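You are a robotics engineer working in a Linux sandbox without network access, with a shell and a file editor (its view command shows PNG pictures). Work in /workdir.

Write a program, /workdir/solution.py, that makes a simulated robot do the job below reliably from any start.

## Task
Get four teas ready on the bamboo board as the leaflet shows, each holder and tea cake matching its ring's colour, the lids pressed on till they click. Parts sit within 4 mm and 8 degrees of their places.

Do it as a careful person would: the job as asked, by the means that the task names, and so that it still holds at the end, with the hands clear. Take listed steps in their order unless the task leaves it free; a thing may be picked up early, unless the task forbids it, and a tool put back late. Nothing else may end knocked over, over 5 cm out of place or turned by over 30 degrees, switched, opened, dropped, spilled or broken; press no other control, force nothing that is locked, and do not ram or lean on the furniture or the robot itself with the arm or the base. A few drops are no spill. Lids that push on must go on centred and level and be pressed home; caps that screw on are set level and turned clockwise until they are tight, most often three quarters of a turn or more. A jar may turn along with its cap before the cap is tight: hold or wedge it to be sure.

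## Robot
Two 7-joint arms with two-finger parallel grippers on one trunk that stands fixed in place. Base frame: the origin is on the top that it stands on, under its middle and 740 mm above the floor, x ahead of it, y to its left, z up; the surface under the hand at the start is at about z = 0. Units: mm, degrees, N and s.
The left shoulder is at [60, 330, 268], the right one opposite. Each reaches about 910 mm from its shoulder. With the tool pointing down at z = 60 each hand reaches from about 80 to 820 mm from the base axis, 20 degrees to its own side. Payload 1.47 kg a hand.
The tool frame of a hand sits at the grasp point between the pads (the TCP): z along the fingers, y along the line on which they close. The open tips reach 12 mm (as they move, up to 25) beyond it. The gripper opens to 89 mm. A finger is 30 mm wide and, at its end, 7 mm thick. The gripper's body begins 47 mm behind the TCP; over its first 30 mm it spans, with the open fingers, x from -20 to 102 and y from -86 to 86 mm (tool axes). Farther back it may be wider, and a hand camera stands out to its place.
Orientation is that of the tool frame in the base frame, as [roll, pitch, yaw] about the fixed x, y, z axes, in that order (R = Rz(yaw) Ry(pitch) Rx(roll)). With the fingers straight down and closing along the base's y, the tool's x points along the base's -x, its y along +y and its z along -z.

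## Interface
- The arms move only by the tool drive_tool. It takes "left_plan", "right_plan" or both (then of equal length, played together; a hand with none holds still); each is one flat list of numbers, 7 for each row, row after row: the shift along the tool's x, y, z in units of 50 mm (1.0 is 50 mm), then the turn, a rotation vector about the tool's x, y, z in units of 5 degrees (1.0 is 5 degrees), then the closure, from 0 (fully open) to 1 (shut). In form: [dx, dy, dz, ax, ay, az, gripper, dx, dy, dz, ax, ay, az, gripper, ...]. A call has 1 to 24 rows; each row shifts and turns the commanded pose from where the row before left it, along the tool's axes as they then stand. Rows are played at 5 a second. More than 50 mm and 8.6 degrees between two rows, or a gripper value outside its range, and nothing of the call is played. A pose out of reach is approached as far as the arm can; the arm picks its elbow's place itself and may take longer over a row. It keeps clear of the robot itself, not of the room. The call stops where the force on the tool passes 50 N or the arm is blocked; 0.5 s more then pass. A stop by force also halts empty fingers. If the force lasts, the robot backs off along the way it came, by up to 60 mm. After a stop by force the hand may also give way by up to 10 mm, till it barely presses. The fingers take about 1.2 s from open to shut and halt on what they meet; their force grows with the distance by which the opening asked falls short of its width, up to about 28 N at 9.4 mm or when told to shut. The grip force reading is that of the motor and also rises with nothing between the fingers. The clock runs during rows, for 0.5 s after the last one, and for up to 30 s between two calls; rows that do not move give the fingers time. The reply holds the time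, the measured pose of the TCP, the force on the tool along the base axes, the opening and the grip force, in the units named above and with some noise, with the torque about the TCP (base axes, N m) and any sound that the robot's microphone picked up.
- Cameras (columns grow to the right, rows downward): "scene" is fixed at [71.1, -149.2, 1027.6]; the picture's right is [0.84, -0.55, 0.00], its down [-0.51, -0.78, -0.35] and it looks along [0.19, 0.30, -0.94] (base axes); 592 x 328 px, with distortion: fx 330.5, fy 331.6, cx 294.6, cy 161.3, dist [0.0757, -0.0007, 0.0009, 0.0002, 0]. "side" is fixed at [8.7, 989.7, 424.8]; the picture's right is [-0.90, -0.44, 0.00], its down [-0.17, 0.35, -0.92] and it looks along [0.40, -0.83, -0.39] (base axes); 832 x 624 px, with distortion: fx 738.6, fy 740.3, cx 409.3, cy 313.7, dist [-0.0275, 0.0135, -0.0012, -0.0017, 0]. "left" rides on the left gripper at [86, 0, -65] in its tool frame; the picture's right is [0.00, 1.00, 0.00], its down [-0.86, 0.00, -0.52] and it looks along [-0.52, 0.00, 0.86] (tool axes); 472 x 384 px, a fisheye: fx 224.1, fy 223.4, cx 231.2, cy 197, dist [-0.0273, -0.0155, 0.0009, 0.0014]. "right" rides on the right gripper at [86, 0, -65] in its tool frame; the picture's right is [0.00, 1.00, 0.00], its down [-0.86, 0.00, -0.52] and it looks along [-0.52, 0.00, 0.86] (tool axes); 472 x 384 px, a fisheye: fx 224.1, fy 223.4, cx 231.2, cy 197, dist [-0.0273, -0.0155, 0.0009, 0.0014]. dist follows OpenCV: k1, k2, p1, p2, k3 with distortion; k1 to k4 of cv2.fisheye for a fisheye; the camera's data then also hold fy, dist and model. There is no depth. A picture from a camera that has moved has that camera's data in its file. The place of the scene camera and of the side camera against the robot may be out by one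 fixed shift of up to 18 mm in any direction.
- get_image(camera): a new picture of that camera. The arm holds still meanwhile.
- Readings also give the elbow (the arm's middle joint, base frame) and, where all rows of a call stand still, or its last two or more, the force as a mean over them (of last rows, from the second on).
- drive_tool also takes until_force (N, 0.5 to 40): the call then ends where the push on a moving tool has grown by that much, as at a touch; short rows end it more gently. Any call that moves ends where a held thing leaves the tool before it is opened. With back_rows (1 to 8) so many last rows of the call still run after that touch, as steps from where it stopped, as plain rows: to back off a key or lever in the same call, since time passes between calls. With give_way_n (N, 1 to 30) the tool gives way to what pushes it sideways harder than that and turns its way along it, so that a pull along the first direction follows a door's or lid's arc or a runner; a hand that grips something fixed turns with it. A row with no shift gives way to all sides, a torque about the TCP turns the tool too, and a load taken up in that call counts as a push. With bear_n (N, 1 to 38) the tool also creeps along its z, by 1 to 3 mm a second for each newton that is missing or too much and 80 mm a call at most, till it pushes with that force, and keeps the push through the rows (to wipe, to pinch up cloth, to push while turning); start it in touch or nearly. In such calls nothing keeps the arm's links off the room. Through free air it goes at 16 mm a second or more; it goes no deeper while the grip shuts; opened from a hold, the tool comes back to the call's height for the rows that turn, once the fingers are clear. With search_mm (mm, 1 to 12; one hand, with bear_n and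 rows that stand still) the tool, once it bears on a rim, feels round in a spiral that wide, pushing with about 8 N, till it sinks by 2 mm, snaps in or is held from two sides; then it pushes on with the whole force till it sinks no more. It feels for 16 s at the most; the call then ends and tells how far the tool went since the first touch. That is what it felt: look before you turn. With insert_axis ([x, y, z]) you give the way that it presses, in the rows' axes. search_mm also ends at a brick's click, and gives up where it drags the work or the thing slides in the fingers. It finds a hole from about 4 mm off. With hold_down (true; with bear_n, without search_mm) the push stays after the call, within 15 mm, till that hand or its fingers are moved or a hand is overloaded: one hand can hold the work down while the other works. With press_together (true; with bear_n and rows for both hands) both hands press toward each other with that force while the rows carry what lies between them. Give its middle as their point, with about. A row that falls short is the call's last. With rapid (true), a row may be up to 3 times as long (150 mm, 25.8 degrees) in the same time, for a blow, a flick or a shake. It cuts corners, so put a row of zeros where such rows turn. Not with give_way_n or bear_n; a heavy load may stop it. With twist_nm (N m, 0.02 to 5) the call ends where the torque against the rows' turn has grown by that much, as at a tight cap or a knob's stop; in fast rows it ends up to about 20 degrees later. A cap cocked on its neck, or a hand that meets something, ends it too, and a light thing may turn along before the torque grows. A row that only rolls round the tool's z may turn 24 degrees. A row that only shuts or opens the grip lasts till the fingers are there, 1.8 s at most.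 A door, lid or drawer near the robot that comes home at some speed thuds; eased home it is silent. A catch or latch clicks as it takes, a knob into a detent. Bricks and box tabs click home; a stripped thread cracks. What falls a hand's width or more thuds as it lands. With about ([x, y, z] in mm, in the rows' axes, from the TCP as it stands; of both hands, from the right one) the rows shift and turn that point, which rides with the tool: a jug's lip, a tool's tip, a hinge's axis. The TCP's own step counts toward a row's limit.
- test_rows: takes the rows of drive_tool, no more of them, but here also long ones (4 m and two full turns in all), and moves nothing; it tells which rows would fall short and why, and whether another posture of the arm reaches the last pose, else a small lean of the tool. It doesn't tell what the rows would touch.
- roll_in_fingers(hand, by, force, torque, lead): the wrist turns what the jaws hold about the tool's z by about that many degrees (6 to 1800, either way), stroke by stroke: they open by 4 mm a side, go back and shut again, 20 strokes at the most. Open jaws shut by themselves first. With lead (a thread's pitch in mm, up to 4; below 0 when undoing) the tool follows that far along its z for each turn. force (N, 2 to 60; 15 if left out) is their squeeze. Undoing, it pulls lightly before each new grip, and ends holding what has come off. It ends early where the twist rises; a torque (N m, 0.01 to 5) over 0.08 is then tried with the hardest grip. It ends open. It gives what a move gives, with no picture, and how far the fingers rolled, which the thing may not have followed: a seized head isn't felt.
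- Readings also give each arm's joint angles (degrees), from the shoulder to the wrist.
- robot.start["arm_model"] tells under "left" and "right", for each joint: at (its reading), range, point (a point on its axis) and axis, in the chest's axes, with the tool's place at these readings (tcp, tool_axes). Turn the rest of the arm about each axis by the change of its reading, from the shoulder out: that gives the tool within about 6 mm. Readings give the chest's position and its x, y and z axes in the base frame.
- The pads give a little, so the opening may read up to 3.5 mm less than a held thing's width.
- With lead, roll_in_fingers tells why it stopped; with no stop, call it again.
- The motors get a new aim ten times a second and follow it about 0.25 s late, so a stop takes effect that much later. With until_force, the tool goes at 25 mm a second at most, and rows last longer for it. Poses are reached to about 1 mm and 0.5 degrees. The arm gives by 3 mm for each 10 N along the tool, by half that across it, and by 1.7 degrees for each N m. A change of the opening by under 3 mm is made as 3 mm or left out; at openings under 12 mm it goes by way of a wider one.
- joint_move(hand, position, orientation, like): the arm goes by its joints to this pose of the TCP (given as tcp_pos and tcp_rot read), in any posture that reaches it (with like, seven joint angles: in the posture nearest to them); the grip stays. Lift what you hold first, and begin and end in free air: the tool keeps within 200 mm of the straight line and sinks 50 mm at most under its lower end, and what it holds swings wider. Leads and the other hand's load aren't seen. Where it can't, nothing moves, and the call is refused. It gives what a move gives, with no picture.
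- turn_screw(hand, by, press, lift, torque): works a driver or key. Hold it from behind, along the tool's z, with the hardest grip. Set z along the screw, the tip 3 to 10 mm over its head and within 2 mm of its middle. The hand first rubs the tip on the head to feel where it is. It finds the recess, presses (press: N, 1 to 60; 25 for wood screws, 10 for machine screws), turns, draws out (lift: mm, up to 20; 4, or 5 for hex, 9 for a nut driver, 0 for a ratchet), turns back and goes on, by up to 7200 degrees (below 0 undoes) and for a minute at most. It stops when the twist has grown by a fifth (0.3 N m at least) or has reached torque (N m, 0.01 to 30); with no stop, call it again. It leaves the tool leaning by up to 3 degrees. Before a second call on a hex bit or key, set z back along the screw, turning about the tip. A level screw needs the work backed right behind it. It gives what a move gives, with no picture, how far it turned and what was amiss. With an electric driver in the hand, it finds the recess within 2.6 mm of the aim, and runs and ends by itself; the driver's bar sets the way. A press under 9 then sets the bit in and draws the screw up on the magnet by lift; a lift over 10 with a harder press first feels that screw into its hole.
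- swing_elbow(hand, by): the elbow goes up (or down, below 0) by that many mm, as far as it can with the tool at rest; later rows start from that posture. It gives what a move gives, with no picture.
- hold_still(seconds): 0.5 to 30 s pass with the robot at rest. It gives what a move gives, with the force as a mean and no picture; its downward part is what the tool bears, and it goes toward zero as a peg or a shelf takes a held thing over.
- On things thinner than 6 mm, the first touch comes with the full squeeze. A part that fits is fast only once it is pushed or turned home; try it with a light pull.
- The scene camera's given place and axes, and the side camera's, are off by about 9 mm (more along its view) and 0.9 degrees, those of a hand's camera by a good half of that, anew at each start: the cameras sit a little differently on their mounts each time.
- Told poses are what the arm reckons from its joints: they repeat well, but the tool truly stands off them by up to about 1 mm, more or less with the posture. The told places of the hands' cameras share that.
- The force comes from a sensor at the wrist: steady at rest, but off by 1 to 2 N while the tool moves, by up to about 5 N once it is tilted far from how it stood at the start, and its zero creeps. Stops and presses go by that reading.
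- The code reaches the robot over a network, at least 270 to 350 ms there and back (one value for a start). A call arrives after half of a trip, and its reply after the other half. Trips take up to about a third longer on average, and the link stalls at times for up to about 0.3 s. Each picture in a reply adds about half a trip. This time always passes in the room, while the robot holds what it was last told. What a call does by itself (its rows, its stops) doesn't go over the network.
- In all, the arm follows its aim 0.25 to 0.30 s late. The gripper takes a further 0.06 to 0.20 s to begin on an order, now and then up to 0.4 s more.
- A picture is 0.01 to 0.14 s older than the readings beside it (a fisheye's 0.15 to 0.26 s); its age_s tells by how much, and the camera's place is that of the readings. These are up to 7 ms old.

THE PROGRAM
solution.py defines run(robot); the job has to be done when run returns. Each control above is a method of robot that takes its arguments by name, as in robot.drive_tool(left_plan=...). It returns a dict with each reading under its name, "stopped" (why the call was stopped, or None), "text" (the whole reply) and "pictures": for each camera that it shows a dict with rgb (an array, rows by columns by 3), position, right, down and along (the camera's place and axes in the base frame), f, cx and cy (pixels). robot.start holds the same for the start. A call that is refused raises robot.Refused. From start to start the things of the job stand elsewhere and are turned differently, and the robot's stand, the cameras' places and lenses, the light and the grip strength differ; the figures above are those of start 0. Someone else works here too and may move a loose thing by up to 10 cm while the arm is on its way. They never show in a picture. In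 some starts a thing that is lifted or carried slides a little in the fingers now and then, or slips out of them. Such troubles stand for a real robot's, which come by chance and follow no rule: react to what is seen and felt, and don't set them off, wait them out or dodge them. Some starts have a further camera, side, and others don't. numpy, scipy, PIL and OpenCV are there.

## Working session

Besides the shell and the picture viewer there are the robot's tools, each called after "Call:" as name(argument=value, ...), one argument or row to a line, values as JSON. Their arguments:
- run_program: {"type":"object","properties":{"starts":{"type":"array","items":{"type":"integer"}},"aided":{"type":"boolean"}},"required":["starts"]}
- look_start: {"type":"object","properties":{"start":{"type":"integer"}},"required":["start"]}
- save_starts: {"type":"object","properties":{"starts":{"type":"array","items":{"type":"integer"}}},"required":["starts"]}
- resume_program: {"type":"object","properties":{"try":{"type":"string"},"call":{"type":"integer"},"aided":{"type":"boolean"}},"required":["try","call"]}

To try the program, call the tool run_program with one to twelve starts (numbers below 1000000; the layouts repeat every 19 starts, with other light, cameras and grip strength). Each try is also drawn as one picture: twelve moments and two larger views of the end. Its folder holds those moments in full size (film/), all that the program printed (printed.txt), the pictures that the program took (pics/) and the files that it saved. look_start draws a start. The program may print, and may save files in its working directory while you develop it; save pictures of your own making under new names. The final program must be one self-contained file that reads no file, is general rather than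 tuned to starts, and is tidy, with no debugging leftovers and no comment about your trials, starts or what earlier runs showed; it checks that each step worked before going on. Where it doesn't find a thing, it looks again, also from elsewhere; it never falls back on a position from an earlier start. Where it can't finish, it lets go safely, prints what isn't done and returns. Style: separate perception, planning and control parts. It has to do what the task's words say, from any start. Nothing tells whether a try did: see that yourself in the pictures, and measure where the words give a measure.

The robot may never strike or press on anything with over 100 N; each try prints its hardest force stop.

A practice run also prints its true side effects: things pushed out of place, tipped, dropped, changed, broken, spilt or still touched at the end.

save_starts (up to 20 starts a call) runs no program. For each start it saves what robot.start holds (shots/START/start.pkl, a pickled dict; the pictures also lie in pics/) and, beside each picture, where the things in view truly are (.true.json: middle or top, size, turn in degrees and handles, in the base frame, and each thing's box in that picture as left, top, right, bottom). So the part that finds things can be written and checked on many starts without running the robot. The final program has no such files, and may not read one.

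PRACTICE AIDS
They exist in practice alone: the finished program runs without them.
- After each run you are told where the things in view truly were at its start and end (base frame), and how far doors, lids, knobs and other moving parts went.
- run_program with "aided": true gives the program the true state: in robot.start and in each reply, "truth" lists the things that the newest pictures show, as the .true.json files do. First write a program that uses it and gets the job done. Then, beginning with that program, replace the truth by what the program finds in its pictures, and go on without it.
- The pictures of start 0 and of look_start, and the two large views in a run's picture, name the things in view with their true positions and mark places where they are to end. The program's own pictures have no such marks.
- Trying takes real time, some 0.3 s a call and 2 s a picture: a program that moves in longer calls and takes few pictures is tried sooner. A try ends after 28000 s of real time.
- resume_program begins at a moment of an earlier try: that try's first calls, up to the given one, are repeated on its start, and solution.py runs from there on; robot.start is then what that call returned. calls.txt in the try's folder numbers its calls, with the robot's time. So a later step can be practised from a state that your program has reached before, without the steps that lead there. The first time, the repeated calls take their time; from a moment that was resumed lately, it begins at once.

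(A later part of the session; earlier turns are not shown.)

```bash
cd /workdir && cat src/b_perception.py
```

```text
# =================================================================================================
# Perception
# =================================================================================================

# Each colour stands out in one weighted sum of red, green and blue.
COLOUR_WEIGHTS = {'red': (0.9, -1.6, 0.7), 'green': (-1.0, 1.6, -0.6), 'blue': (-0.3, -0.7, 1.0),
                  'yellow': (-0.7, 1.8, -1.1)}
# Hue (direction of log(R/G), log(G/B)) with its spread, and the least saturation.
COLOUR_HUE = {'red': (0, 28, 0.35), 'green': (145, 30, 0.3), 'blue': (232, 30, 0.35),
              'yellow': (84, 13, 0.55)}
WHITE_SATURATION = 0.27
DAYLIGHT_CAST = np.array([-0.05, -0.07])
LEAST_EDGE = 0.035      # least change of a feature per pixel that counts as an edge
GOOD_MATCH = 0.55       # share of its outline that the picture has to bear out for a part to count
# Circles by which a part that stands on a tray is told, as (height, radius, weight).
TELLING_CIRCLES = {'cup': [(77, 34.5, 0.6), (77, 30.5, -0.4), (4, 22, 0.8)],
                   'holder': [(45.5, 31.2, 1)], 'lid': [(10, 36, 1)], 'cake': [(13, 13.2, 1)]}
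SEARCH_RANGE = 300.0    # round the point under the camera
FIELD_OF_VIEW = 60.0    # from the optical axis


class View:
    """A hand camera's picture, with the pose of the camera and of the gripper that carries it."""

    def __init__(self, picture, tool, gap, correction):
        self.focal = np.array([picture['f'], picture['fy']])
        self.middle = np.array([picture['cx'], picture['cy']])
        self.distortion = np.array(picture['dist'])
        self.told_eye = tool.position + tool.axes @ CAMERA_AT
        self.told_axes = Rotation.from_matrix(
            np.array([picture['right'], picture['down'], picture['along']]).T).as_matrix()
        self.tool, self.boxes = tool, gripper_boxes(gap)
        self.correct(correction)

        rgb = cv2.GaussianBlur(picture['rgb'].astype(np.float32), (0, 0), 0.6)
        logs = np.log(cv2.GaussianBlur(rgb, (0, 0), 0.5) + 6)
        rgb /= cv2.GaussianBlur(rgb.mean(2), (0, 0), 10)[..., None] + 10
        self.chroma = -np.diff(logs) - np.float32(DAYLIGHT_CAST)
        self.features = {'white': rgb.min(2), 'bright': rgb.max(2)}
        for colour, weights in COLOUR_WEIGHTS.items():
            self.features[colour] = rgb @ np.float32(weights)
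            self.features[f'matt {colour}'] = logs @ np.float32(weights)

    def correct(self, correction):
        """Applies the camera's error of mounting: a shift and a turn in its own axes."""
        self.eye = self.told_eye + self.told_axes @ correction[:3]
        self.axes = self.told_axes @ turned(correction[3:])

    def project(self, points):
        """Pixels of points, and whether the picture holds them."""
        local = (points - self.eye) @ self.axes
        off_axis = np.maximum(np.hypot(local[..., 0], local[..., 1]), 1e-9)
        angle = np.arctan2(off_axis, local[..., 2])
        bent = angle * np.polyval([*self.distortion[::-1], 1], angle ** 2)
        pixels = local[..., :2] * (bent / off_axis)[..., None] * self.focal + self.middle
        size = np.array(self.chroma.shape[1::-1])
        inside = ((pixels > 3) & (pixels < size - 4)).all(-1) & (np.degrees(angle) < FIELD_OF_VIEW)
        return pixels, inside

    def sample(self, image, points):
        pixels = np.moveaxis(self.project(points)[0], -1, 0)[::-1]
        return map_coordinates(image, pixels, order=1, mode='nearest')

    def pixel_size(self, points):
        return np.linalg.norm(points - self.eye, axis=-1) / self.focal[0]

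    def shows(self, points, others=()):
        """Which points are in the picture and hidden neither by the gripper nor by other parts."""
        shown = self.project(points)[1]
        start = (self.eye - self.tool.position) @ self.tool.axes
        rays = (points - self.eye) @ self.tool.axes + 1e-9
        for low, high in self.boxes:
            a, b = (low - start) / rays, (high - start) / rays
            enter, leave = np.minimum(a, b).max(-1), np.maximum(a, b).min(-1)
            shown &= ~((enter < leave) & (enter < 1) & (leave > 0))
        for part in others:
            sight, length = unit(points - self.eye), np.linalg.norm(points - self.eye, axis=-1)
            nearest = sight @ (part.on_axis(part.height / 2) - self.eye)
            along = np.minimum(nearest[..., None] + np.arange(-50, 51, 2), length[..., None] - 2)
            shown &= ~part.contains(self.eye + along[..., None] * sight[..., None, :]).any(-1)
        return shown

    def share_of(self, colour, points):
        """Share of the points that show the colour."""
        x, y = (self.sample(self.chroma[..., i], points) for i in range(2))
        if colour == 'white':
            return float(np.mean(np.hypot(x, y) < WHITE_SATURATION))
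        hue, spread, least = COLOUR_HUE[colour]
        off_hue = wrap(np.degrees(np.arctan2(y, x)) - hue)
        return float(np.mean((np.hypot(x, y) > least) & (np.abs(off_hue) < spread)))

    def edge_offsets(self, feature, points, normals, reach):
        """Where, within reach along each normal, the feature falls most steeply; nan if nowhere."""
        pixel = self.pixel_size(points)
        half = int(np.ceil(max(reach / np.median(pixel), 2.0) / 0.5)) + 3
        steps = 0.5 * np.arange(-half, half + 1) * pixel[:, None]
        across = points[:, None] + steps[..., None] * normals[:, None]
        profile = self.sample(self.features[feature], across)
        fall = -gaussian_filter1d(profile, 1.2, axis=1, order=1, mode='nearest') / 0.5
        before, here, after = fall[:, 2:-4], fall[:, 3:-3], fall[:, 4:-2]
        nearness = 1 - 0.5 * np.linspace(-1, 1, here.shape[1]) ** 2
        peaks = np.where((here >= before) & (here > after), here, 0)
        rows, best = np.arange(len(points)), (peaks * nearness).argmax(1)
        before, here, after = before[rows, best], here[rows, best], after[rows, best]
        fraction = 0.5 * (before - after) / np.minimum(before - 2 * here + after, -1e-9)
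        offsets = steps[rows, best + 3] + fraction * 0.5 * pixel
        return np.where(peaks[rows, best] > LEAST_EDGE, offsets, np.nan)


def robust_step(jacobian, offsets, scale, spread, drift):
    """Change of the unknowns that best explains the offsets, heeding few of those that misfit.

    Each unknown is drawn back to its first value, from which it has drifted, as its spread tells.
    """
    found = np.isfinite(offsets)
    jacobian, offsets = jacobian[found], offsets[found]
    stiffness = 1 / np.square(spread)
    step, weights = np.zeros(len(spread)), np.ones(len(offsets))
    for width in (4, 2, 1, 1, 1):
        weighted = jacobian.T * weights / scale ** 2
        step = np.linalg.solve(weighted @ jacobian + np.diag(stiffness),
                               weighted @ offsets - stiffness * drift)
        weights = 1 / (1 + ((offsets - jacobian @ step) / (width * scale)) ** 2) ** 2
    return step


def close_share(view, points, offsets):
    """Share of the points that have an edge right at them."""
    return float(np.mean(np.abs(offsets) < 0.5 + 0.7 * view.pixel_size(points)))


def in_work_area(points):
    x, y = points[..., 0], points[..., 1]
    return (x > -20) & (x < LEAFLET_X) & (np.abs(y) < 680) & (np.hypot(x, y) > 70)


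def circle_seeds(view, colours, circles, count, matt=False):
    """For each colour, the likeliest places of a thing that shows these level circles.

    A circle is (height, radius, weight); with a weight over 0 the colour falls outward across it.
    """
    cell, span = 2.0, min(1.4 * view.eye[2], SEARCH_RANGE) + 40
    ticks = np.arange(-span, span, cell)
    grid = np.stack(np.meshgrid(ticks, ticks, 0, indexing='ij'), -1)[:, :, 0]
    grid += at_height(view.eye, 0)
    ticks = cell * np.arange(-22, 23)
    spokes = np.stack(np.meshgrid(ticks, ticks, indexing='ij'), -1)
    scores = dict.fromkeys(colours, 0.0)
    for z, radius, weight in circles:
        shown = cv2.resize(np.uint8(view.shows(grid[::3, ::3] + z * UP)), grid.shape[:2])
        pixels = np.float32(view.project(grid + z * UP)[0])
        band = np.exp(-0.5 * ((np.linalg.norm(spokes, axis=-1) - radius) / 1.5) ** 2)
        kernel = -weight * unit(spokes) * (band / band.sum())[..., None]
        for colour in colours:
            flat = cv2.remap(view.features['matt ' * matt + colour], pixels, None, cv2.INTER_LINEAR)
            slope = np.stack(np.gradient(cv2.GaussianBlur(flat, (0, 0), 0.8)), -1)
            slope *= (shown / np.sqrt((slope ** 2).sum(-1) + 0.04 ** 2))[..., None]
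            for i in range(2):
                scores[colour] += cv2.filter2D(slope[..., i], -1, kernel[..., i],
                                               borderType=cv2.BORDER_CONSTANT)
    seeds = []
    for colour, score in scores.items():
        peaks = (score == maximum_filter(score, 7)) & (score > 0.2) & in_work_area(grid)
        seeds += [(colour, seed) for seed in grid[peaks][np.argsort(-score[peaks])[:count]]]
    return seeds


# ---- the board, and the hand cameras' mounting --------------------------------------------------

def ring_edges(view, board, reach, others=()):
    """Points on the rings' edges, their normals across the line of sight, and the offsets seen."""
    spokes = heading(np.arange(0, 360, 6.0))
    found = [(np.zeros((0, 3)), np.zeros((0, 3)), np.zeros(0))]
    for colour in RING_AT:
        for radius, outward in zip(RING_RADII, (-1, 1)):
            points = board.ring(colour) + radius * spokes
            normals = unit(np.cross(points - view.eye, np.cross(spokes, UP))) * outward
            normals *= np.sign((normals * spokes).sum(1) * outward)[:, None]
            shown = view.shows(points, others) & view.shows(points + 2 * normals, others)
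            if shown.any():
                points, normals = points[shown], normals[shown]
                found.append((points, normals, view.edge_offsets(colour, points, normals, reach)))
    return [np.concatenate(column) for column in zip(*found)]


def board_jacobian(board, points, normals):
    swing = np.radians(np.cross(UP, points - board.centre))
    return np.column_stack([normals[:, :2], (normals * swing).sum(1)])


def fit_board(view, board, others=(), reaches=(4, 2, 1.2), least=0.5):
    """The board's pose near a guess, or None if the picture does not bear it out."""
    for reach in reaches:
        points, normals, offsets = ring_edges(view, board, reach, others)
        if len(points) < 50:
            return None
        step = robust_step(board_jacobian(board, points, normals), offsets, reach / 4,
                           (10, 10, 5), 0)
        board = Board(board.centre + [step[0], step[1], 0], board.turn + step[2])
    points, _, offsets = ring_edges(view, board, 1.2, others)
    return board if close_share(view, points, offsets) >= least else None


def find_board(view, others=(), least=0.5):
    """Searches the whole picture for rings that lie as those of the board do."""
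    seeds = circle_seeds(view, RING_AT, [(BOARD_Z, RING_RADII[1], 1)], 3)
    guesses = []
    for first, a in seeds:
        for second, b in seeds:
            link = np.subtract(RING_AT[second], RING_AT[first])
            if first < second and abs(apart(a, b) - np.linalg.norm(link)) < 9:
                board = Board(np.zeros(3), wrap(azimuth(b - a) - azimuth(link)))
                middle = (a + b - board.ring(first) - board.ring(second)) / 2
                board.centre = at_height(middle, BOARD_Z)
                rings = {colour for colour, seed in seeds if apart(seed, board.ring(colour)) < 12}
                guesses.append((len(rings), board))
    for _, guess in sorted(guesses, key=lambda entry: -entry[0])[:5]:
        board = fit_board(view, guess, others, (6, 4, 2, 1.2), least)
        if board:
            return board
    return None


def calibrate(views, board):
    """The hand camera's error of mounting and the board's pose, from views of the empty board.

    Gives None for both if the views do not agree.
    """
    correction = np.zeros(6)
    boards = [fit_board(view, board, reaches=(14, 10, 6, 4, 3), least=0) for view in views]
    if None in boards:
        return None, None
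    for reach in (4, 3, 2, 1.5, 1.2, 1.2):
        rows, misfits = [], []
        for view, own in zip(views, boards):
            points, normals, offsets = ring_edges(view, own, reach)
            on_board = board.centre + (points - own.centre) @ turned((board.turn - own.turn) * UP).T
            swing = np.radians(np.cross(points - view.eye, normals))
            rows.append(np.hstack([-normals @ view.told_axes, -swing @ view.told_axes,
                                   board_jacobian(board, on_board, normals)]))
            misfits.append(offsets - (normals * (on_board - points)).sum(1))
        step = robust_step(np.vstack(rows), np.concatenate(misfits), reach / 3,
                           (3, 3, 6, 0.2, 0.2, 0.2, 50, 50, 50), np.r_[correction, 0, 0, 0])
        correction = correction + step[:6]
        board = Board(board.centre + [step[6], step[7], 0], board.turn + step[8])
        boards = [board] * len(views)
        for view in views:
            view.correct(correction)
    for view in views:
        points, _, offsets = ring_edges(view, board, 1.2)
        if close_share(view, points, offsets) < 0.6:
            return None, None
    return correction, board


# ---- the parts ----------------------------------------------------------------------------------

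def outline(part, eye):
    """Points of a part's outline as seen from the eye, with outward normals across the sight."""
    local_eye = part.to_local(eye)
    distance, facing = max(np.hypot(*local_eye[:2]), 1e-6), azimuth(local_eye)
    profile = PROFILE[part.kind]
    points, tangents = [], []
    spokes = heading(np.arange(0, 360, 5.0))
    for z, radius in profile:
        points.append(radius * spokes + z * UP)
        tangents.append(np.cross(UP, spokes))
    for (z0, r0), (z1, r1) in zip(profile, profile[1:]):
        grazing = (r0 + (r1 - r0) / (z1 - z0) * (local_eye[2] - z0)) / distance
        if abs(grazing) < 1 and z1 - z0 > 3:
            for spoke in heading(facing + np.degrees(np.arccos(grazing)) * np.array([-1, 1])):
                low, high = r0 * spoke + z0 * UP, r1 * spoke + z1 * UP
                points.append(np.linspace(low, high, int((z1 - z0) / 2.5) + 2)[1:-1])
                tangents.append(np.tile(high - low, (len(points[-1]), 1)))
    points = part.to_world(np.vstack(points))
    normals = unit(np.cross(points - eye, part.to_world(np.vstack(tangents)) - part.base))
    normals *= np.sign((normals * (points - part.on_axis(part.height / 2))).sum(1))[:, None]
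    free = beside_body(part, eye, points + 0.25 * normals)
    return points[free], normals[free]


def beside_body(part, eye, points):
    """Which points are seen neither in front of the part's body nor behind it."""
    along_sight = np.arange(-90, 90, 1.0)[:, None] * unit(points - eye)[:, None]
    return ~part.contains(points[:, None] + along_sight).any(1)


def handle_outline(part, eye):
    line = part.to_world(HANDLE)
    across = unit(np.cross(line - eye, np.gradient(line, axis=0)))
    normals = np.vstack([across, -across])
    points = np.vstack([line, line]) + HANDLE_RADIUS * normals
    passing = np.cross(line - eye, unit(points + 0.7 * normals - eye)[:, None])
    free = np.linalg.norm(passing, axis=-1).min(1) > HANDLE_RADIUS
    free &= beside_body(part, eye, points + normals)
    return points[free], normals[free]


def contours(part, eye):
    """Lines across which a feature falls, as (feature, points, normals).

    Of a holder that is not close by only the rim counts: its glossy wall mirrors the table. The
    skirt of a lid that lies on the table is mostly in shadow, so its edge is left out.
    """
    def rim(radius, outward):
        spokes = heading(np.arange(0, 360, 5.0))
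        points = part.to_world(radius * spokes + RIM[part.kind][0] * UP)
        normals = unit(np.cross(points - eye, part.to_world(np.cross(UP, spokes)) - part.base))
        return points, normals * outward * np.sign((normals @ part.frame * spokes).sum(1))[:, None]

    close = np.linalg.norm(part.base - eye) < 165
    if part.kind == 'holder' and not close:
        lines = [(part.colour, *rim(RIM['holder'][2], 1))]
    elif part.kind == 'lid' and part.base[2] < 30:
        points, normals = outline(replace(part, kind='lid without skirt'), eye)
        plain = normals[:, 2] > (-0.25 if close else -1)
        lines = [('white', points[plain], normals[plain])]
    else:
        lines = [('matt ' * (part.kind == 'cake') + part.colour, *outline(part, eye))]
    if part.kind in RIM:
        lines.append(('bright', *rim(RIM[part.kind][1], -1)))
    return lines


def part_edges(view, part, reach, others):
    """The part's edges in view, as ring_edges gives them, and the share of them that is in view."""
    lines = contours(part, view.eye)
    found = [(np.zeros((0, 3)), np.zeros((0, 3)), np.zeros(0))]
    for feature, points, normals in lines:
        shown = view.shows(points + normals, others) & view.shows(points - normals, others)
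        if shown.any():
            points, normals = points[shown], normals[shown]
            found.append((points, normals, view.edge_offsets(feature, points, normals, reach)))
    points, normals, offsets = [np.concatenate(column) for column in zip(*found)]
    return points, normals, offsets, len(points) / sum(len(line[1]) for line in lines)


def fit_part(view, guess, others=(), reaches=(5, 3, 1.5), shifts=None, turns=(), least_shown=0.3):
    """Moves a guess onto the edges in the picture; its match tells how well they bear it out.

    shifts and turns list the ways in which it may move, each a vector as long as is likely.
    """
    shifts = np.array([(10, 0, 0), (0, 10, 0)] if shifts is None else shifts, float)
    turns = np.array(turns, float).reshape(-1, 3)
    part, drift = replace(guess, match=0.0, seen_from=view.eye), np.zeros(len(shifts) + len(turns))
    for reach in reaches:
        points, normals, offsets, shown = part_edges(view, part, reach, others)
        if shown < least_shown:
            return part
        pivot = part.on_axis(0.8 * part.height)
        swing = np.radians(np.cross(points - pivot, normals))
        step = robust_step(np.hstack([normals @ shifts.T, swing @ turns.T]), offsets,
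                           max(reach / 4, 0.4), np.ones(len(drift)), drift)
        drift += step
        rotation = turned(step[len(shifts):] @ turns)
        part.base = pivot + rotation @ (part.base - pivot) + step[:len(shifts)] @ shifts
        part.frame = rotation @ part.frame
    points, _, offsets, shown = part_edges(view, part, 1.5, others)
    inside = points + 5 * unit(part.on_axis(0.6 * part.height) - points)
    if shown >= least_shown and view.share_of(part.colour, inside) > 0.25:
        part.match = close_share(view, points, offsets)
    return part


def with_turn(view, part, others=(), within=180):
    """The part, turned about its axis so that a holder's handle lies as in the picture."""
    if part.kind != 'holder':
        return part
    angles = np.arange(-within, within, 2.0)
    spin = Rotation.from_rotvec(angles[:, None] * UP, degrees=True).as_matrix()
    points = part.to_world(np.einsum('aij,pj->api', spin, HANDLE[::2]))
    sideways = (heading(angles + 90) @ part.frame.T)[:, None]

    def colour(offset):
        return view.sample(view.features[part.colour], points + offset * sideways)

    contrast = np.minimum(colour(-1) - colour(-7), colour(1) - colour(7))
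    score = (np.clip(contrast, -0.2, 1.0) * view.shows(points, [part, *others])).sum(1)
    seen = replace(part, frame=part.frame @ spin[gaussian_filter1d(score, 1, mode='wrap').argmax()])
    for reach in (4, 2.5, 1.5):
        points, normals = handle_outline(seen, view.eye)
        shown = view.shows(points, others)
        if shown.sum() < 6:
            return replace(part, handle_seen=False)
        points, normals = points[shown], normals[shown]
        offsets = view.edge_offsets(part.colour, points, normals, reach)
        swing = np.radians(np.cross(points - seen.base, normals)) @ seen.frame[:, 2:]
        seen.frame = seen.frame @ turned(robust_step(swing, offsets, reach / 4, [5], 0) * UP)
    seen.handle_seen = close_share(view, points, offsets) >= 0.5
    return seen if seen.handle_seen else replace(part, handle_seen=False)


def level_under(view, part, board):
    """Height of what a part stands on: its seat, the board, a grey tray or the wooden table."""
    if board.covers(part.base):
        sunk = min(apart(part.base, board.ring(colour)) for colour in RING_AT) < 9
        return SEAT_Z[part.kind] if sunk else BOARD_Z
    around = at_height(part.base, TRAY_Z) + (part.radius + 5) * heading(np.arange(0, 360, 10.0))
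    around = around[view.shows(around, [part])]
    warmth = view.sample(view.chroma.sum(2), around)
    return TABLE_Z if np.sum(warmth > 0.35) > 0.7 * len(around) else TRAY_Z


def fit_standing(view, guess, board, others):
    """An upright part near the guess, at the level of what it stands on."""
    part = fit_part(view, guess, others)
    if part.match > 0.3:
        level = level_under(view, part, board)
        if level != part.base[2]:
            part = fit_part(view, part.at_level(level), others)
    return part


def fit_close(view, part, others):
    """A part that was seen from above, from close by: the two sights tell tray from table."""
    levels = (TABLE_Z, TRAY_Z) if part.base[2] <= TRAY_Z else (part.base[2],)
    fits = [(guess, fit_part(view, guess, others, least_shown=0.2))
            for guess in map(part.at_level, levels)]
    guess, seen = min(fits, key=lambda fit: apart(fit[0].base, fit[1].base) - 3 * fit[1].match
                      + 0.2 * abs(fit[0].base[2] - part.base[2]))
    there = seen.match > 0.35 and apart(seen.base, guess.base) < 4
    return with_turn(view, seen, within=20) if there else None


def overlap(a, b):
    return apart(a.base, b.base) < a.radius + b.radius - 10


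def find_parts(view, board, known):
    """The upright parts in the picture, other than those that are known already."""
    found = []
    for kind, circles in TELLING_CIRCLES.items():
        colours, count = (RING_AT, 3) if kind in ('holder', 'cake') else (['white'], 8)
        z, radius, _ = circles[0]
        for colour, seed in circle_seeds(view, colours, circles, count, matt=kind == 'cake'):
            part, others = Part(kind, colour, at_height(seed, TRAY_Z)), known + found
            inside = at_height(seed, z) + (radius - 5) * heading(np.arange(0, 360, 15.0))
            if view.share_of(colour, inside) < 0.2 or any(overlap(part, p) for p in others):
                continue
            part = fit_standing(view, part, board, others)
            if part.match > (0.8 if kind == 'lid' else GOOD_MATCH):
                part = with_turn(view, part, others)
                may_be_ring = kind == 'holder' and not part.handle_seen and board.covers(part.base)
                if not may_be_ring:
                    found.append(part)
    return found


def fit_held(view, hold, most_slide):
    """How a part lies in the fingers now, given how it lay; None if the picture does not tell."""
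    x, y, z = view.tool.axes.T
    if hold.kind == 'cake':
        ways = dict(shifts=(2 * x, 0.5 * y, z))
    else:
        rocking = 1.5 if hold.kind == 'cup' else 0.3
        ways = dict(shifts=(0.5 * x, 0.5 * y, 2 * z), turns=(rocking * x, 2 * y))
    before, best = view.tool.carrying(hold), None
    for slide in np.arange(0, most_slide, 5):
        guess = replace(before, base=before.base + slide * z)
        part = fit_part(view, guess, least_shown=0.2, **ways)
        if best is None or part.match > best.match + 0.1:
            best = part
        if best.match > 0.7:
            break
    if best.match < 0.45:
        return None
    ends = [np.array([part.base, part.on_axis(part.height)]) - view.eye for part in (before, best)]
    if np.linalg.norm(np.cross(unit(ends[0]), ends[1]), axis=1).max() < 1.3:
        best = replace(before, match=best.match)    # no slide shows across the line of sight
    return view.tool.hold_of(with_turn(view, best, within=20))


class Scene:
    """What is known to stand where."""

    def __init__(self):
        self.board = None
        self.loose = []
        self.placed = {}    # by kind and ring

    def parts(self, *but):
        return [part for part in self.loose + list(self.placed.values()) if part not in but]

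    def stack(self, ring):
        return [self.placed[kind, ring] for kind in STEPS if (kind, ring) in self.placed]

    def missing(self):
        return [(kind, ring) for kind in STEPS for ring in RING_AT
                if (kind, ring) not in self.placed]

    def update(self, view):
        """Finds the loose parts in a picture and forgets those that are plainly gone."""
        for part in list(self.loose):
            others = self.parts(part)
            if apart(part.base, view.eye) > 260 or part_edges(view, part, 1.5, others)[3] < 0.7:
                continue
            seen = fit_standing(view, part, self.board, others)
            if seen.match < 0.35:
                self.loose.remove(part)
            elif seen.match > GOOD_MATCH and (seen.seen_over < 1.1 * part.seen_over
                                              or apart(seen.base, part.base) > 3):
                self.loose[self.loose.index(part)] = with_turn(view, seen, others)
        self.loose += find_parts(view, self.board, self.parts())

    def again(self, part):
        """The present entry of a loose part; None if it has gone from its place."""
        same = [p for p in self.loose if str(p) == str(part) and apart(p.base, part.base) < 8]
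        return same[0] if same else None

    def supply(self, kind, ring):
        """The loose parts that would do for a ring; of a coloured kind, only the surest one."""
        parts = [p for p in self.loose if p.kind == kind and p.colour in (ring, 'white')]
        parts.sort(key=lambda part: part.seen_over / 1000 - part.match)
        lacking = sum(key[0] == kind for key in self.missing())
        return parts[:1 if kind in ('holder', 'cake') else lacking]

    def accounts_for(self, kind):
        """Whether a loose part is known for each ring that lacks one of that kind."""
        rings = [ring for lacking, ring in self.missing() if lacking == kind]
        return len({part for ring in rings for part in self.supply(kind, ring)}) >= len(rings)

    def seat(self, part, ring, turn):
        """The part as it is to stand at the ring, on what is there already."""
        middle = self.board.ring(ring)
        if part.kind in RESTS_ON:
            below = self.placed[RESTS_ON[part.kind], ring].base
            middle = (middle + below) / 2 if part.kind == 'cup' else below
        return replace(part, base=at_height(middle, SEAT_Z[part.kind]), frame=turned(turn * UP))

    def best_middle(self, ring):
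        """Where the cup has to stand for it and its cake to be nearest to their places."""
        holder, cup, cake = self.stack(ring)[:3]
        return (2 * self.board.ring(ring) + holder.base + cup.base - cake.base) / 3

    def move_cup(self, ring, middle):
        """Notes that a cup now stands there, with all that is in it and on it."""
        shift = at_height(middle - self.placed['cup', ring].base, 0)
        for part in self.stack(ring)[1:]:
            part.base = part.base + shift

    def misfit(self, kind, ring):
        """How far a placed part is from its place, as a share of what the task allows."""
        part = self.placed[kind, ring]
        shift = apart(part.base, self.board.ring(ring))
        if kind in RESTS_ON:
            shift = max(shift, apart(part.base, self.placed[RESTS_ON[kind], ring].base))
        skew = abs(wrap(part.turn - self.board.turn)) if kind == 'holder' else 0
        return max(shift / ALLOWED_SHIFT, skew / ALLOWED_TURN)

    def avoidable_misfit(self, kind, ring):
        """As much of that as moving this part could mend; a lid is moved with its cup."""
        part = self.placed[kind, ring]
        if kind == 'holder':
            return self.misfit(kind, ring)
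        best = self.best_middle(ring) if kind == 'lid' else self.seat(part, ring, 0).base
        return apart(part.base, best) / ALLOWED_SHIFT

    def refit_board(self, view, hiding=()):
        board = fit_board(view, self.board, self.parts() + list(hiding), least=0.4)
        if board:
            self.move_board(board)
        return board is not None

    def move_board(self, board):
        spin = turned((board.turn - self.board.turn) * UP)
        for part in self.placed.values():
            part.base = board.centre + spin @ (part.base - self.board.centre)
            part.frame = spin @ part.frame
        self.board = board

    def refit_placed(self, view, kind, ring, hiding=()):
        """Measures a placed part anew; tells whether it was found in its place."""
        part = self.placed[kind, ring]
        others = self.parts(*self.stack(ring)) + list(hiding)
        if kind == 'cup':
            others.append(self.placed['holder', ring])
        seen = fit_part(view, part, others, reaches=(8, 5, 3, 1.5))
        if seen.match > 0.5:
            if kind in ('cup', 'lid'):
                self.move_cup(ring, seen.base)
            self.placed[kind, ring] = with_turn(view, seen, others)
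        return seen.match > 0.5

    def unplace(self, kind, ring):
        """Forgets that a part is in its place, and all that was on it."""
        for above in STEPS[STEPS.index(kind):]:
            self.placed.pop((above, ring), None)
```

```bash
cd /workdir && cat dev/build.py dev/tap.py dev/t23.py dev/e5.py; ls runs/020_start20; cat runs/020_start20/printed.txt | tail -40
```

```text
import sys,glob
s=''.join(open(f).read() for f in sorted(glob.glob('/workdir/src/*.py')))
open('/workdir/dev/core.py','w').write(s)
for extra in sys.argv[1:]: s+='\n\n'+open(f'/workdir/dev/{extra}.py').read()
open('/workdir/solution.py','w').write(s)
import pickle, traceback
np.set_printoptions(precision=1,suppress=True,linewidth=200)
LOG=open('log.txt','w')
def log(*a): print(*a,file=LOG,flush=True)
class Tap:
    """records every picture with readings and truth"""
    def __init__(s,robot): s.r=robot; s.n=0; s.last=robot.start; s.truth=None; s.job=None; s.seen=[]; s.latest={}
    def __getattr__(s,k): return getattr(s.r,k)
    def drive_tool(s,**kw):
        s.last=L=s.r.drive_tool(**kw); h='left' if 'left_plan' in kw else 'right'
        if L['stopped'] or L.get('heard') or 'until_force' in kw or len(kw[h+'_plan'])<=28 or s.job.hold is not None:
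            log('      drive',h,len(kw[h+'_plan'])//7,{k:v for k,v in kw.items() if 'plan' not in k} or '',L[h+'_tcp_pos'],'F',L[h+'_contact_force'],'gap',L[h+'_finger_gap'],L[h+'_finger_force'],'t',L['time'],(L['stopped'] or '')[:110],L.get('heard') or '')
        if L.get('truth'): s.truth=L['truth']; s.watch(L['truth']); s.slide(L,h)
        return L
    def slide(s,L,h):
        hold=s.job.hold
        if hold is None: s.rel=None; return
        P=Pose(np.array(L[h+'_tcp_pos'],float),Rotation.from_euler('xyz',L[h+'_tcp_rot'],degrees=True).as_matrix())
        c=[t for t in L['truth'] if hold.kind in t['name'] and t['name'].startswith(hold.colour) and ('guest' in t['name'])==(hold.kind=='cup')]
        if not c: return
        t=min(c,key=lambda t:np.linalg.norm(np.array(t['centre'])-P.position)); rel=(np.array(t['centre'])-P.position)@P.axes
        if np.linalg.norm(rel)>130 or (hold.kind=='lid' and getattr(s,'rel',None) is None and np.linalg.norm(rel-hold.base)>14): return
        if hold.kind=='lid' and getattr(s,'rel',None) is None and not STACK[-1:]==['take']: return
        if getattr(s,'rel',None) is None: s.rel=(rel,t['tilt'])
        if STACK[-1:]!=['drop_cake'] and (np.linalg.norm(rel-s.rel[0])>2.5 or abs(t['tilt']-s.rel[1])>2.5):
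            log('      SLID',t['name'],rel-s.rel[0],'tilt',t['tilt'],'at',t['centre'],'t',L['time']); s.rel=(rel,t['tilt'])
    def watch(s,truth):
        now=[(t['name'],np.array(t['centre'],float),t['tilt']) for t in truth]
        for t in truth: s.latest[(t['name'],round(t['centre'][0]/40),round(t['centre'][1]/40))]=(s.last['time'],t)
        for n,c,tl in now:
            old=[np.linalg.norm(c-o) for m,o in s.seen if m==n]
            if not old or min(old)>3:
                s.seen.append((n,c))
                if old and s.last['time']>20 and not (s.job.hold is not None and s.job.hold.kind in n): log('      MOVED',n,c,'tilt',tl,'by',round(min(old)))
    def test_rows(s,**kw):
        r=s.r.test_rows(**kw)
        if 'every row is in reach' not in r['text']: log('      test',r['text'][:230].replace('\n',' '))
        return r
    def get_image(s,camera):
        r=s.r.get_image(camera=camera); s.truth=r.get('truth'); s.watch(s.truth or [])
        arm=[a for a in s.job.arms if a.name==camera]
        pickle.dump(dict(pic=r['pictures'][camera],hand=camera,hold=s.job.hold and vars(s.job.hold),corr=arm and arm[0].correction,stack=list(STACK),scene=pickle.dumps(dump_scene(s.job.scene)),last={k:v for k,v in s.last.items() if k not in('pictures','truth')},truth=s.truth),open(f'v{s.n:03d}_{camera}_{STACK[-1] if STACK else ""}.pkl','wb'))
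        log('      pic',s.n,*([s.last[camera+'_tcp_pos'],r['pictures'][camera]['position']-arm[0].pose.position-arm[0].pose.axes@CAMERA_AT] if arm else [])); s.n+=1
        return r
def dump_scene(sc): return dict(board=sc.board and vars(sc.board),loose=[vars(p) for p in sc.loose],placed={k:vars(p) for k,p in sc.placed.items()})
STACK=[]; TAP=None
def true_of(p):
    best=None
    for t in TAP.truth or []:
        if p.kind in t['name'] and t['name'].startswith(p.colour) and ('guest' in t['name'])==(p.kind=='cup'):
            c=np.array(t['centre'],float)
            if p.kind=='holder': c-=12*heading(t['yaw'])
            e=p.on_axis(p.height/2)-c
            if best is None or np.linalg.norm(e)<np.linalg.norm(best[0]): best=(e,t)
    if best is None or np.linalg.norm(best[0])>60: return ''
    e,t=best
    return f' err {e} tilt {t["tilt"]}'+(f' dturn {wrap(p.turn-t["yaw"]):.1f}' if p.kind=='holder' else '')
def show(p): return f'{p} {p.base} turn {p.turn:.0f} tilt {p.tilt:.1f} match {p.match:.2f}'+true_of(p)
def traced(cls,name,after=None):
    f=getattr(cls,name)
    def g(self,*a,**k):
        if not after: log('  '*len(STACK)+name,*[x for x in a if isinstance(x,(str,Part))],f't={TAP.last["time"]}')
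        if name not in('look_from','use'): STACK.append(name)
        try: r=f(self,*a,**k)
        except Setback as e: log('   SETBACK in',name,e); raise
        finally:
            if name not in('look_from','use'): STACK.pop()
        if after: after(self,r,*a)
        return r
    setattr(cls,name,g)
def verdict():
    L=sorted(TAP.latest.values(),key=lambda e:-e[0]); b=next((t for _,t in L if 'board' in t['name']),None)
    if b is None: return
    B=Board(at_height(b['centre'],18),b['yaw']); out=[]
    for kind in STEPS:
        row=[]
        for ring in RING_AT:
            def pos(t): return np.array(t['centre'],float)-12*heading(t['yaw'])*(kind=='holder')
            t=next((t for _,t in L if kind in t['name'] and ('guest' in t['name'])==(kind=='cup') and t['name'].split()[0] in(ring,'white') and apart(pos(t),B.ring(ring))<25),None)
            row.append('--' if t is None else f"{apart(pos(t),B.ring(ring)):.1f}"+(f"/{wrap(t['yaw']-B.turn):.0f}" if kind=='holder' else '')+(f" z{t['foot_top_z'][0]}" if abs(t['foot_top_z'][0]-SEAT_Z[kind])>1 else '')+(f" tilt{t['tilt']}" if t['tilt']>2 else ''))
        out.append(kind+' '+' '.join(row))
    print('VERDICT',' | '.join(out)); log('VERDICT',' | '.join(out))
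_run=run
def run(robot):
    global TAP
    TAP=Tap(robot); init=Job.__init__
    def new(self,robot): init(self,robot); TAP.job=self
    Job.__init__=new
    AFTER=dict(plan=lambda j,t,*a: log('    plan',j.arm.name,show(t.part),t.ring,f'turn {t.grasp.turn:.0f} lean {t.grasp.lean[1]:.0f} -> {wrap(t.turn-t.part.turn+t.grasp.turn):.0f}'),
       check_hold=lambda j,r,v: log('    hold',j.hold.base,show(v.tool.carrying(j.hold))),
       check_placed=lambda j,r,k,ring: log('    placed',show(j.scene.placed[k,ring]),'off ring',(j.scene.placed[k,ring].base-j.scene.board.ring(ring))[:2]),
       calibrate_camera=lambda j,r: log('    calibrated',j.arm.name,np.round(j.arm.correction,2).tolist(),j.scene.board),
       survey=lambda j,*r: [log('    loose',show(p)) for p in j.scene.loose])
    for n,f in list(vars(Job).items()):
        if callable(f) and not n.startswith('_') and n not in ('run','nearest_arm','next_pair','release_pose','seat','missing','place_next','look_from','use','park','hiding','arms_for','get_ready','work','search','report'): traced(Job,n,AFTER.get(n))
    traced(Scene,'refit_placed',lambda s,r,v,k,ring,*a: log('    refit',r,show(s.placed[k,ring])) if (k,ring) in s.placed else 0)
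    traced(Scene,'refit_board',lambda s,r,*a: log('    board',r,s.board.centre,round(s.board.turn,1)))
    close=fit_close
    def logged(view,part,others):
        r=close(view,part,others); log('    close',r and show(r)); return r
    globals()['fit_close']=logged
    try: _run(TAP); verdict()
    except Exception: print(traceback.format_exc()[-300:]); log(traceback.format_exc())
from lab import *
np.set_printoptions(precision=0)
for run in sorted(glob.glob(f'runs/{sys.argv[1]}')):
    J={'left':[],'right':[]}
    for f in sorted(glob.glob(f'{run}/v*.pkl')):
        d=load(f); h=d['hand']; j=d['last'][h+'_joint angles']; J[h].append(j)
        if len(sys.argv)>2 and int(sys.argv[2])<=int(os.path.basename(f)[1:4])<=int(sys.argv[3]): T=tool(d); print(os.path.basename(f)[:22].ljust(22),T.position,round(T.turn),T.lean[:2],np.array(j),np.array(d['last'][h+'_elbow']))
    for h in J: a=np.array(J[h]); print(run[5:],h[0],a.min(0),a.max(0))
def run(robot):
    robot.start.setdefault('arm_model',{'left':{'point':[[60,330,268]]},'right':{'point':[[60,-330,268]]}})
    arm=Arm(robot,'left'); arm.gap_asked=54
    print(arm.reading('joint angles'),arm.reading('elbow'),arm.pose.position,arm.pose.turn,arm.pose.lean)
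    goal=arm.aim.at_height(57)
    print(robot.test_rows(**arm.plan_of(arm.rows([goal],54,3)))['text'][:600])
    arm.feel_to(goal,4,3); print(arm.reply['text'][:900])
    arm.aim=arm.pose; arm.play(arm.rows([goal],54,3)+arm.rest()); print(arm.reply['text'][:900])
calls.txt
film
film.png
printed.txt
solution.py
left_tcp_rot: [-179.7, 20.1, -124.1]
left_contact_force: [-0.1, 0.6, -0.8]
left_moment: [-0.08, -0.03, -0.02]
left_finger_gap: 58.8
left_finger_force: 15.5
left_joint angles: [175.5, -62.1, -90.0, 130.1, -68.8, 92.6, -1.8]
left_elbow: [322.1, 297.9, 405.0]
left hand out of reach, approached as far as the arm can: row 2 (row 2: joint 1 at its end (1 is at the shoulder); short by 4.0 mm and 0.0 degrees)
right_tcp_pos: [330.0, -560.3, 261.0]
right_tcp_rot: [179.9, -0.2, -90.1]
right_contact_force: [-0.1, 0.4, -0.2]
right_moment: [-0.06, 0.0, -0.01]
right_finger_gap: 88.8
right_finger_force: 0.1
right_joint angles: [-29.9, -23.9, -9.0, 134.4, -4.1, 69.2, 53.4]
right_elbow: [-5.9, -302.0, 556.8]
left joints allow a turn about the tool's z of: [170.0, -180.0]
chest position: [-0.1, 0.0, 268.0]
chest axes: [[1.0, 0.0, 0.0], [0.0, 1.0, 0.0], [0.0, 0
time: 193.8
left_tcp_pos: [216.9, -15.5, 67.7]
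left_tcp_rot: [-179.4, 19.8, -123.5]
left_contact_force: [-0.5, 0.6, -1.1]
left_moment: [-0.06, -0.09, -0.04]
left_finger_gap: 58.8
left_finger_force: 15.8
left_joint angles: [175.4, -65.2, -89.6, 130.1, -71.1, 94.3, -0.6]
left_elbow: [329.0, 299.1, 392.0]
left hand out of reach, approached as far as the arm can: row 3 (row 3: joint 1 at its end (1 is at the shoulder); short by 4.0 mm and 1.0 degrees)
right_tcp_pos: [330.0, -560.3, 261.0]
right_tcp_rot: [179.9, -0.2, -90.1]
right_contact_force: [-0.1, 0.4, -0.2]
right_moment: [-0.07, 0.0, -0.01]
right_finger_gap: 88.8
right_finger_force: 0.1
right_joint angles: [-29.9, -23.9, -9.0, 134.4, -4.1, 69.2, 53.4]
right_elbow: [-5.9, -302.0, 556.8]
left joints allow a turn about the tool's z of: [170.0, -180.0]
chest position: [-0.1, 0.0, 268.0]
chest axes: [[1.0, 0.0, 0.0], [0.0, 1.0, 0.0], [0.0, 0
```

```bash
cd /workdir && python3 dev/t23.py '019_start20' 0 60 | head -80; python3 dev/t23.py '019_*'; grep -n "" runs/019_start20/calls.txt | sed -n 1,5p; wc -l runs/019_start20/calls.txt
```

```text
v000_right_locate_boar [300.  20. 261.] -90 [-0.  0.] [ 27. -11.  26. 122.   5.  68. 141.] [  41. -313.  565.]
v001_right_calibrate_c [236.  13. 131.] -49 [-0.  0.] [ 37.  -8.  25. 143.   6.  45. 108.] [  49. -310.  565.]
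v002_right_calibrate_c [271.  42. 201.] 61 [ 0. -0.] [ 43.  -6.  17. 128.   2.  58.  -2.] [  62. -308.  565.]
v003_right_calibrate_c [227.  66. 131.] 61 [ 0. -0.] [ 46.   0.  21. 134.   0.  46.   7.] [  82. -280.  561.]
v004_right_calibrate_c [263.  -2. 131.] 171 [ 0. -0.] [  47.   -8.   11.  143.    2.   45. -114.] [  61. -315.  565.]
v005_right_survey.pkl  [ 320. -291.  261.] -90 [-0.  0.] [-18. -47.  20. 147.  15.  78.  82.] [-105. -258.  505.]
v006_right_survey.pkl  [ 230. -131.  222.] 0 [ 0. -0.] [ 20. -48.  24. 153.  19.  72.  31.] [-120. -374.  501.]
v007_left_calibrate_ca [310.  14. 132.] 56 [-0. -0.] [-11. -10.  62. 139.  12.  46.  99.] [ 42. 279. 561.]
v008_left_calibrate_ca [272.  39. 203.] -54 [ 0. -0.] [ 17. -24.  34. 141.  15.  60. -13.] [-25. 325. 553.]
v009_left_calibrate_ca [312.  68. 133.] -54 [ 0. -0.] [ 13. -15.  33. 147.  11.  46. -16.] [ 23. 309. 563.]
v010_left_calibrate_ca [284.  -4. 132.] -164 [ 0. -0.] [  29.   -5.   27.  139.    4.   46. -110.] [ 65. 300. 564.]
v011_left_survey.pkl   [320. 369. 263.] 90 [-0. -0.] [-44. -50.  26. 147.  20.  80.  60.] [-63. 179. 493.]
v012_left_survey.pkl   [230. 209. 223.] 0 [ 0. -0.] [  0. -65.  26. 159.  23.  84.   9.] [-184.  307.  436.]
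v013_left_approach.pkl [228. 272. 152.] -50 [-0.  0.] [  9. -67.  10. 174.  10.  72. -39.] [-187.  362.  431.]
v014_left_descend.pkl  [228. 272.  80.] -50 [ 0. -0.] [ 65. -90. -65. 179. -65.  90.  14.] [-22. 615. 293.]
v015_left_descend.pkl  [228. 272.  49.] -50 [ 0. -0.] [ 63. -85. -75. 180. -76.  85.  13.] [-29. 612. 305.]
v016_left_take.pkl     [228. 272. 151.] -50 [ 0. -0.] [ 74. -92. -46. 170. -47.  98.  17.] [ 13. 623. 296.]
v017_left_carry.pkl    [329.  90. 151.] -70 [-0. -0.] [124. -59. -71. 141. -56.  77.  16.] [236. 505. 432.]
v018_left_carry.pkl    [328.  90.  71.] -70 [-0. -0.] [128. -59. -86. 145. -68.  67.  20.] [255. 494. 422.]
v019_left_seen_in_plac [328.  92. 150.] -71 [ 0. -0.] [123. -59. -71. 142. -57.  76.  16.] [233. 506. 435.]
v020_left_approach.pkl [202. 391. 148.] 90 [-0. 20.] [ 12. -88. -56. 169. -36.  93.  94.] [-216.  435.  308.]
v021_left_descend.pkl  [203. 390.  83.] 90 [-0. 20.] [  7. -83. -71. 175. -51.  84.  90.] [-221.  415.  318.]
v022_left_descend.pkl  [203. 390.  53.] 90 [ 0. 20.] [  8. -79. -80. 176. -59.  79.  90.] [-216.  421.  335.]
v023_left_take.pkl     [203. 390. 150.] 90 [ 0. 20.] [ 13. -88. -55. 168. -35.  93.  95.] [-214.  439.  310.]
v024_left_carry.pkl    [214. -15. 150.] -124 [-0. 20.] [170. -47. -82. 127. -54.  90. -10.] [274. 316. 474.]
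v025_left_carry.pkl    [214. -15.  75.] -124 [ 0. 20.] [176. -57. -91. 130. -66.  88.  -3.] [309. 297. 427.]
v026_left_carry.pkl    [214. -15. 150.] -124 [ 0. 20.] [172. -58. -79. 127. -60.  99.  -5.] [309. 312. 431.]
v027_left_carry.pkl    [215. -15.  76.] -124 [ 0. 20.] [175. -60. -90. 130. -68.  91.  -2.] [318. 299. 414.]
v028_left_locate_board [300.  20. 260.] 90 [0. 0.] [117. -30. -54. 127. -25.  74. 164.] [153. 420. 536.]
v029_left_carry.pkl    [213. -15. 150.] -124 [ 0. 20.] [173. -60. -79. 126. -61. 101.  -4.] [314. 309. 422.]
v030_left_carry.pkl    [214. -15.  75.] -124 [ 0. 20.] [175. -57. -91. 130. -66.  89.  -3.] [310. 298. 426.]
v031_left_locate_board [299.  21. 260.] 90 [-0.  0.] [115. -30. -53. 128. -25.  73. 164.] [148. 421. 538.]
v032_left_seen_in_plac [327.  90. 152.] 92 [-0.  0.] [102. -29. -58. 145. -30.  55. 157.] [128. 436. 538.]
v033_left_approach.pkl [202. 390. 149.] 90 [ 0. 20.] [ 21. -99. -59. 167. -41. 101. 104.] [-199.  476.  251.]
v034_left_descend.pkl  [202. 389.  84.] 90 [ 0. 20.] [ 13. -98. -76. 173. -57.  97.  98.] [-214.  443.  242.]
v035_left_recover.pkl  [202. 388. 150.] 90 [ 0. 20.] [ 20. -99. -59. 167. -41. 101. 104.] [-199.  475.  251.]
v036_left_locate_board [299.  19. 260.] 90 [-0.  0.] [ 94. -21. -36. 128. -13.  69. 154.] [ 95. 392. 557.]
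v037_left_approach.pkl [260. 384. 150.] 90 [-0. -0.] [ 41. -83. -50. 167. -50.  91. 121.] [-129.  548.  339.]
v038_left_descend.pkl  [261. 384.  79.] 90 [-0. -0.] [ 37. -79. -67. 173. -66.  81. 121.] [-136.  540.  344.]
v039_left_descend.pkl  [261. 384.  49.] 90 [ 0. -0.] [ 38. -75. -76. 174. -75.  77. 122.] [-127.  544.  356.]
v040_left_take.pkl     [261. 384. 150.] 90 [ 0. -0.] [ 42. -82. -50. 166. -49.  91. 121.] [-126.  550.  343.]
v041_left_carry.pkl    [216. -12. 151.] -126 [ 0. -0.] [154. -69. -72. 137. -64.  86. -12.] [323. 401. 387.]
v042_left_carry.pkl    [216. -12.  71.] -126 [-0.  0.] [156. -71. -85. 141. -74.  78. -10.] [333. 393. 368.]
v043_left_seen_in_plac [216. -12. 150.] -126 [ 0. -0.] [154. -69. -73. 138. -63.  85. -12.] [322. 402. 390.]
v044_right_approach.pk [ 228. -193.  149.] -80 [-0. -0.] [  6. -59.  34. 168.  31.  70.  93.] [-172. -324.  455.]
v045_right_descend.pkl [ 228. -192.   80.] -80 [-0. -0.] [ 12. -45.  38. 175.  35.  49.  96.] [-121. -335.  504.]
v046_right_descend.pkl [ 228. -193.   49.] -80 [-0. -0.] [ 18. -33.  33. 178.  31.  36. 100.] [ -66. -340.  537.]
v047_right_take.pkl    [ 228. -193.  151.] -80 [-0. -0.] [ 16. -55.  25. 169.  22.  66. 101.] [-152. -366.  474.]
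v048_right_carry.pkl   [320. -20. 150.] 109 [-0. -0.] [ 44.  -6.   6. 138.   1.  48. -60.] [  70. -313.  565.]
v049_right_carry.pkl   [319. -19.  71.] 110 [-0. -0.] [ 43.   4.   7. 142.  -1.  34. -58.] [ 106. -278.  557.]
v050_right_seen_in_pla [319. -20. 150.] 110 [ 0. -0.] [ 42.  -6.   8. 138.   1.  49. -61.] [  70. -312.  565.]
v051_right_approach.pk [ 228. -329.  150.] 120 [  0. -10.] [  13.  -65.  -24.  172.  -13.   76. -113.] [-173. -407.  437.]
v052_right_descend.pkl [ 228. -330.   82.] 120 [  0. -10.] [  11.  -55.  -30.  180.  -19.   59. -115.] [-146. -396.  472.]
v053_right_descend.pkl [ 228. -330.   51.] 120 [  0. -10.] [  22.  -52.  -52.  181.  -40.   54. -104.] [-121. -449.  473.]
v054_right_take.pkl    [ 228. -329.  151.] 120 [  0. -10.] [  26.  -71.  -36.  171.  -24.   80. -102.] [-163. -471.  405.]
v055_right_carry.pkl   [224.  98. 150.] 100 [  0. -10.] [ 72.  -1.  -5. 135.   9.  38. -39.] [  78. -288.  562.]
v056_right_carry.pkl   [224.  98.  72.] 100 [  0. -10.] [ 71.   9.  -3. 138.  14.  25. -44.] [  94. -239.  550.]
v057_right_seen_in_pla [225.  99. 150.] 99 [-0. -0.] [ 71.   4.  -2. 126.   0.  50. -30.] [  85. -264.  557.]
v058_right_approach.pk [ 441. -156.  150.] 20 [-11.   0.] [ 46.  -2. -17. 133. -15.  52.  19.] [  98. -313.  563.]
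v059_right_descend.pkl [ 441. -157.  114.] 20 [-11.   0.] [ 46.   2. -17. 135. -15.  46.  20.] [ 112. -299.  559.]
v060_right_descend.pkl [ 441. -157.   81.] 20 [-11.   0.] [ 45.   6. -17. 137. -14.  40.  20.] [ 128. -283.  554.]
019_start20 l [ -44.  -99.  -91.  126.  -83.   46. -110.] [176.  -5.  62. 180.  23. 101. 164.]
019_start20 r [ -18.  -71.  -52.  119.  -40.   23. -115.] [ 72.  13.  48. 181.  35.  80. 150.]
019_start20 l [ -44.  -99.  -91.  126.  -83.   46. -110.] [176.  -5.  62. 180.  23. 101. 164.]
019_start20 r [ -18.  -71.  -52.  119.  -40.   23. -115.] [ 72.  13.  48. 181.  35.  80. 150.]
019_start23 l [  76.  -10. -147.  131.    3.   29. -131.] [166. 104. -87. 177.  76. 105.  58.]
019_start23 r [ -35.  -64.   -3.  104.  -33.   24. -128.] [ 29.  32.  93. 181.  55.  85. 140.]
019_start25 l [ -42. -102.  -90.  130.  -85.   45. -110.] [152.  -6.  56. 181.  39. 112. 158.]
019_start25 r [ -17.  -71.  -51.  116.  -39.   24. -117.] [ 75.  15.  72. 181.  35.  80. 154.]
019_start27 l [ -25. -102.  -88.  126.  -88.   45. -107.] [145.  -1.  20. 181.   4. 105. 118.]
019_start27 r [ -32.  -66.  -31.  104.  -36.   23. -111.] [ 78.  26.  57. 181.  49.  84. 140.]
019_start3 l [ -40.  -74.  -95.  122.  -65.   21. -104.] [138.  12.  44. 181.  28.  83. 171.]
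019_start3 r [ -13. -102. -104.  122.  -78.   32. -110.] [136.  17.  20. 181.  20. 109. 150.]
019_start5 l [ -44.  -86.  -96.  129.  -76.   45. -109.] [156.   5.  54. 179.  23.  93. 151.]
019_start5 r [ -24.  -56.  -21.  116.  -19.   23. -109.] [ 80.  17.  83. 180.  39.  76. 158.]
1:1 5.5 s drive_tool
2:2 9.3 s drive_tool
3:3 15.1 s drive_tool
4:4 18.7 s drive_tool
5:5 19.0 s get_image
652 runs/019_start20/calls.txt
```

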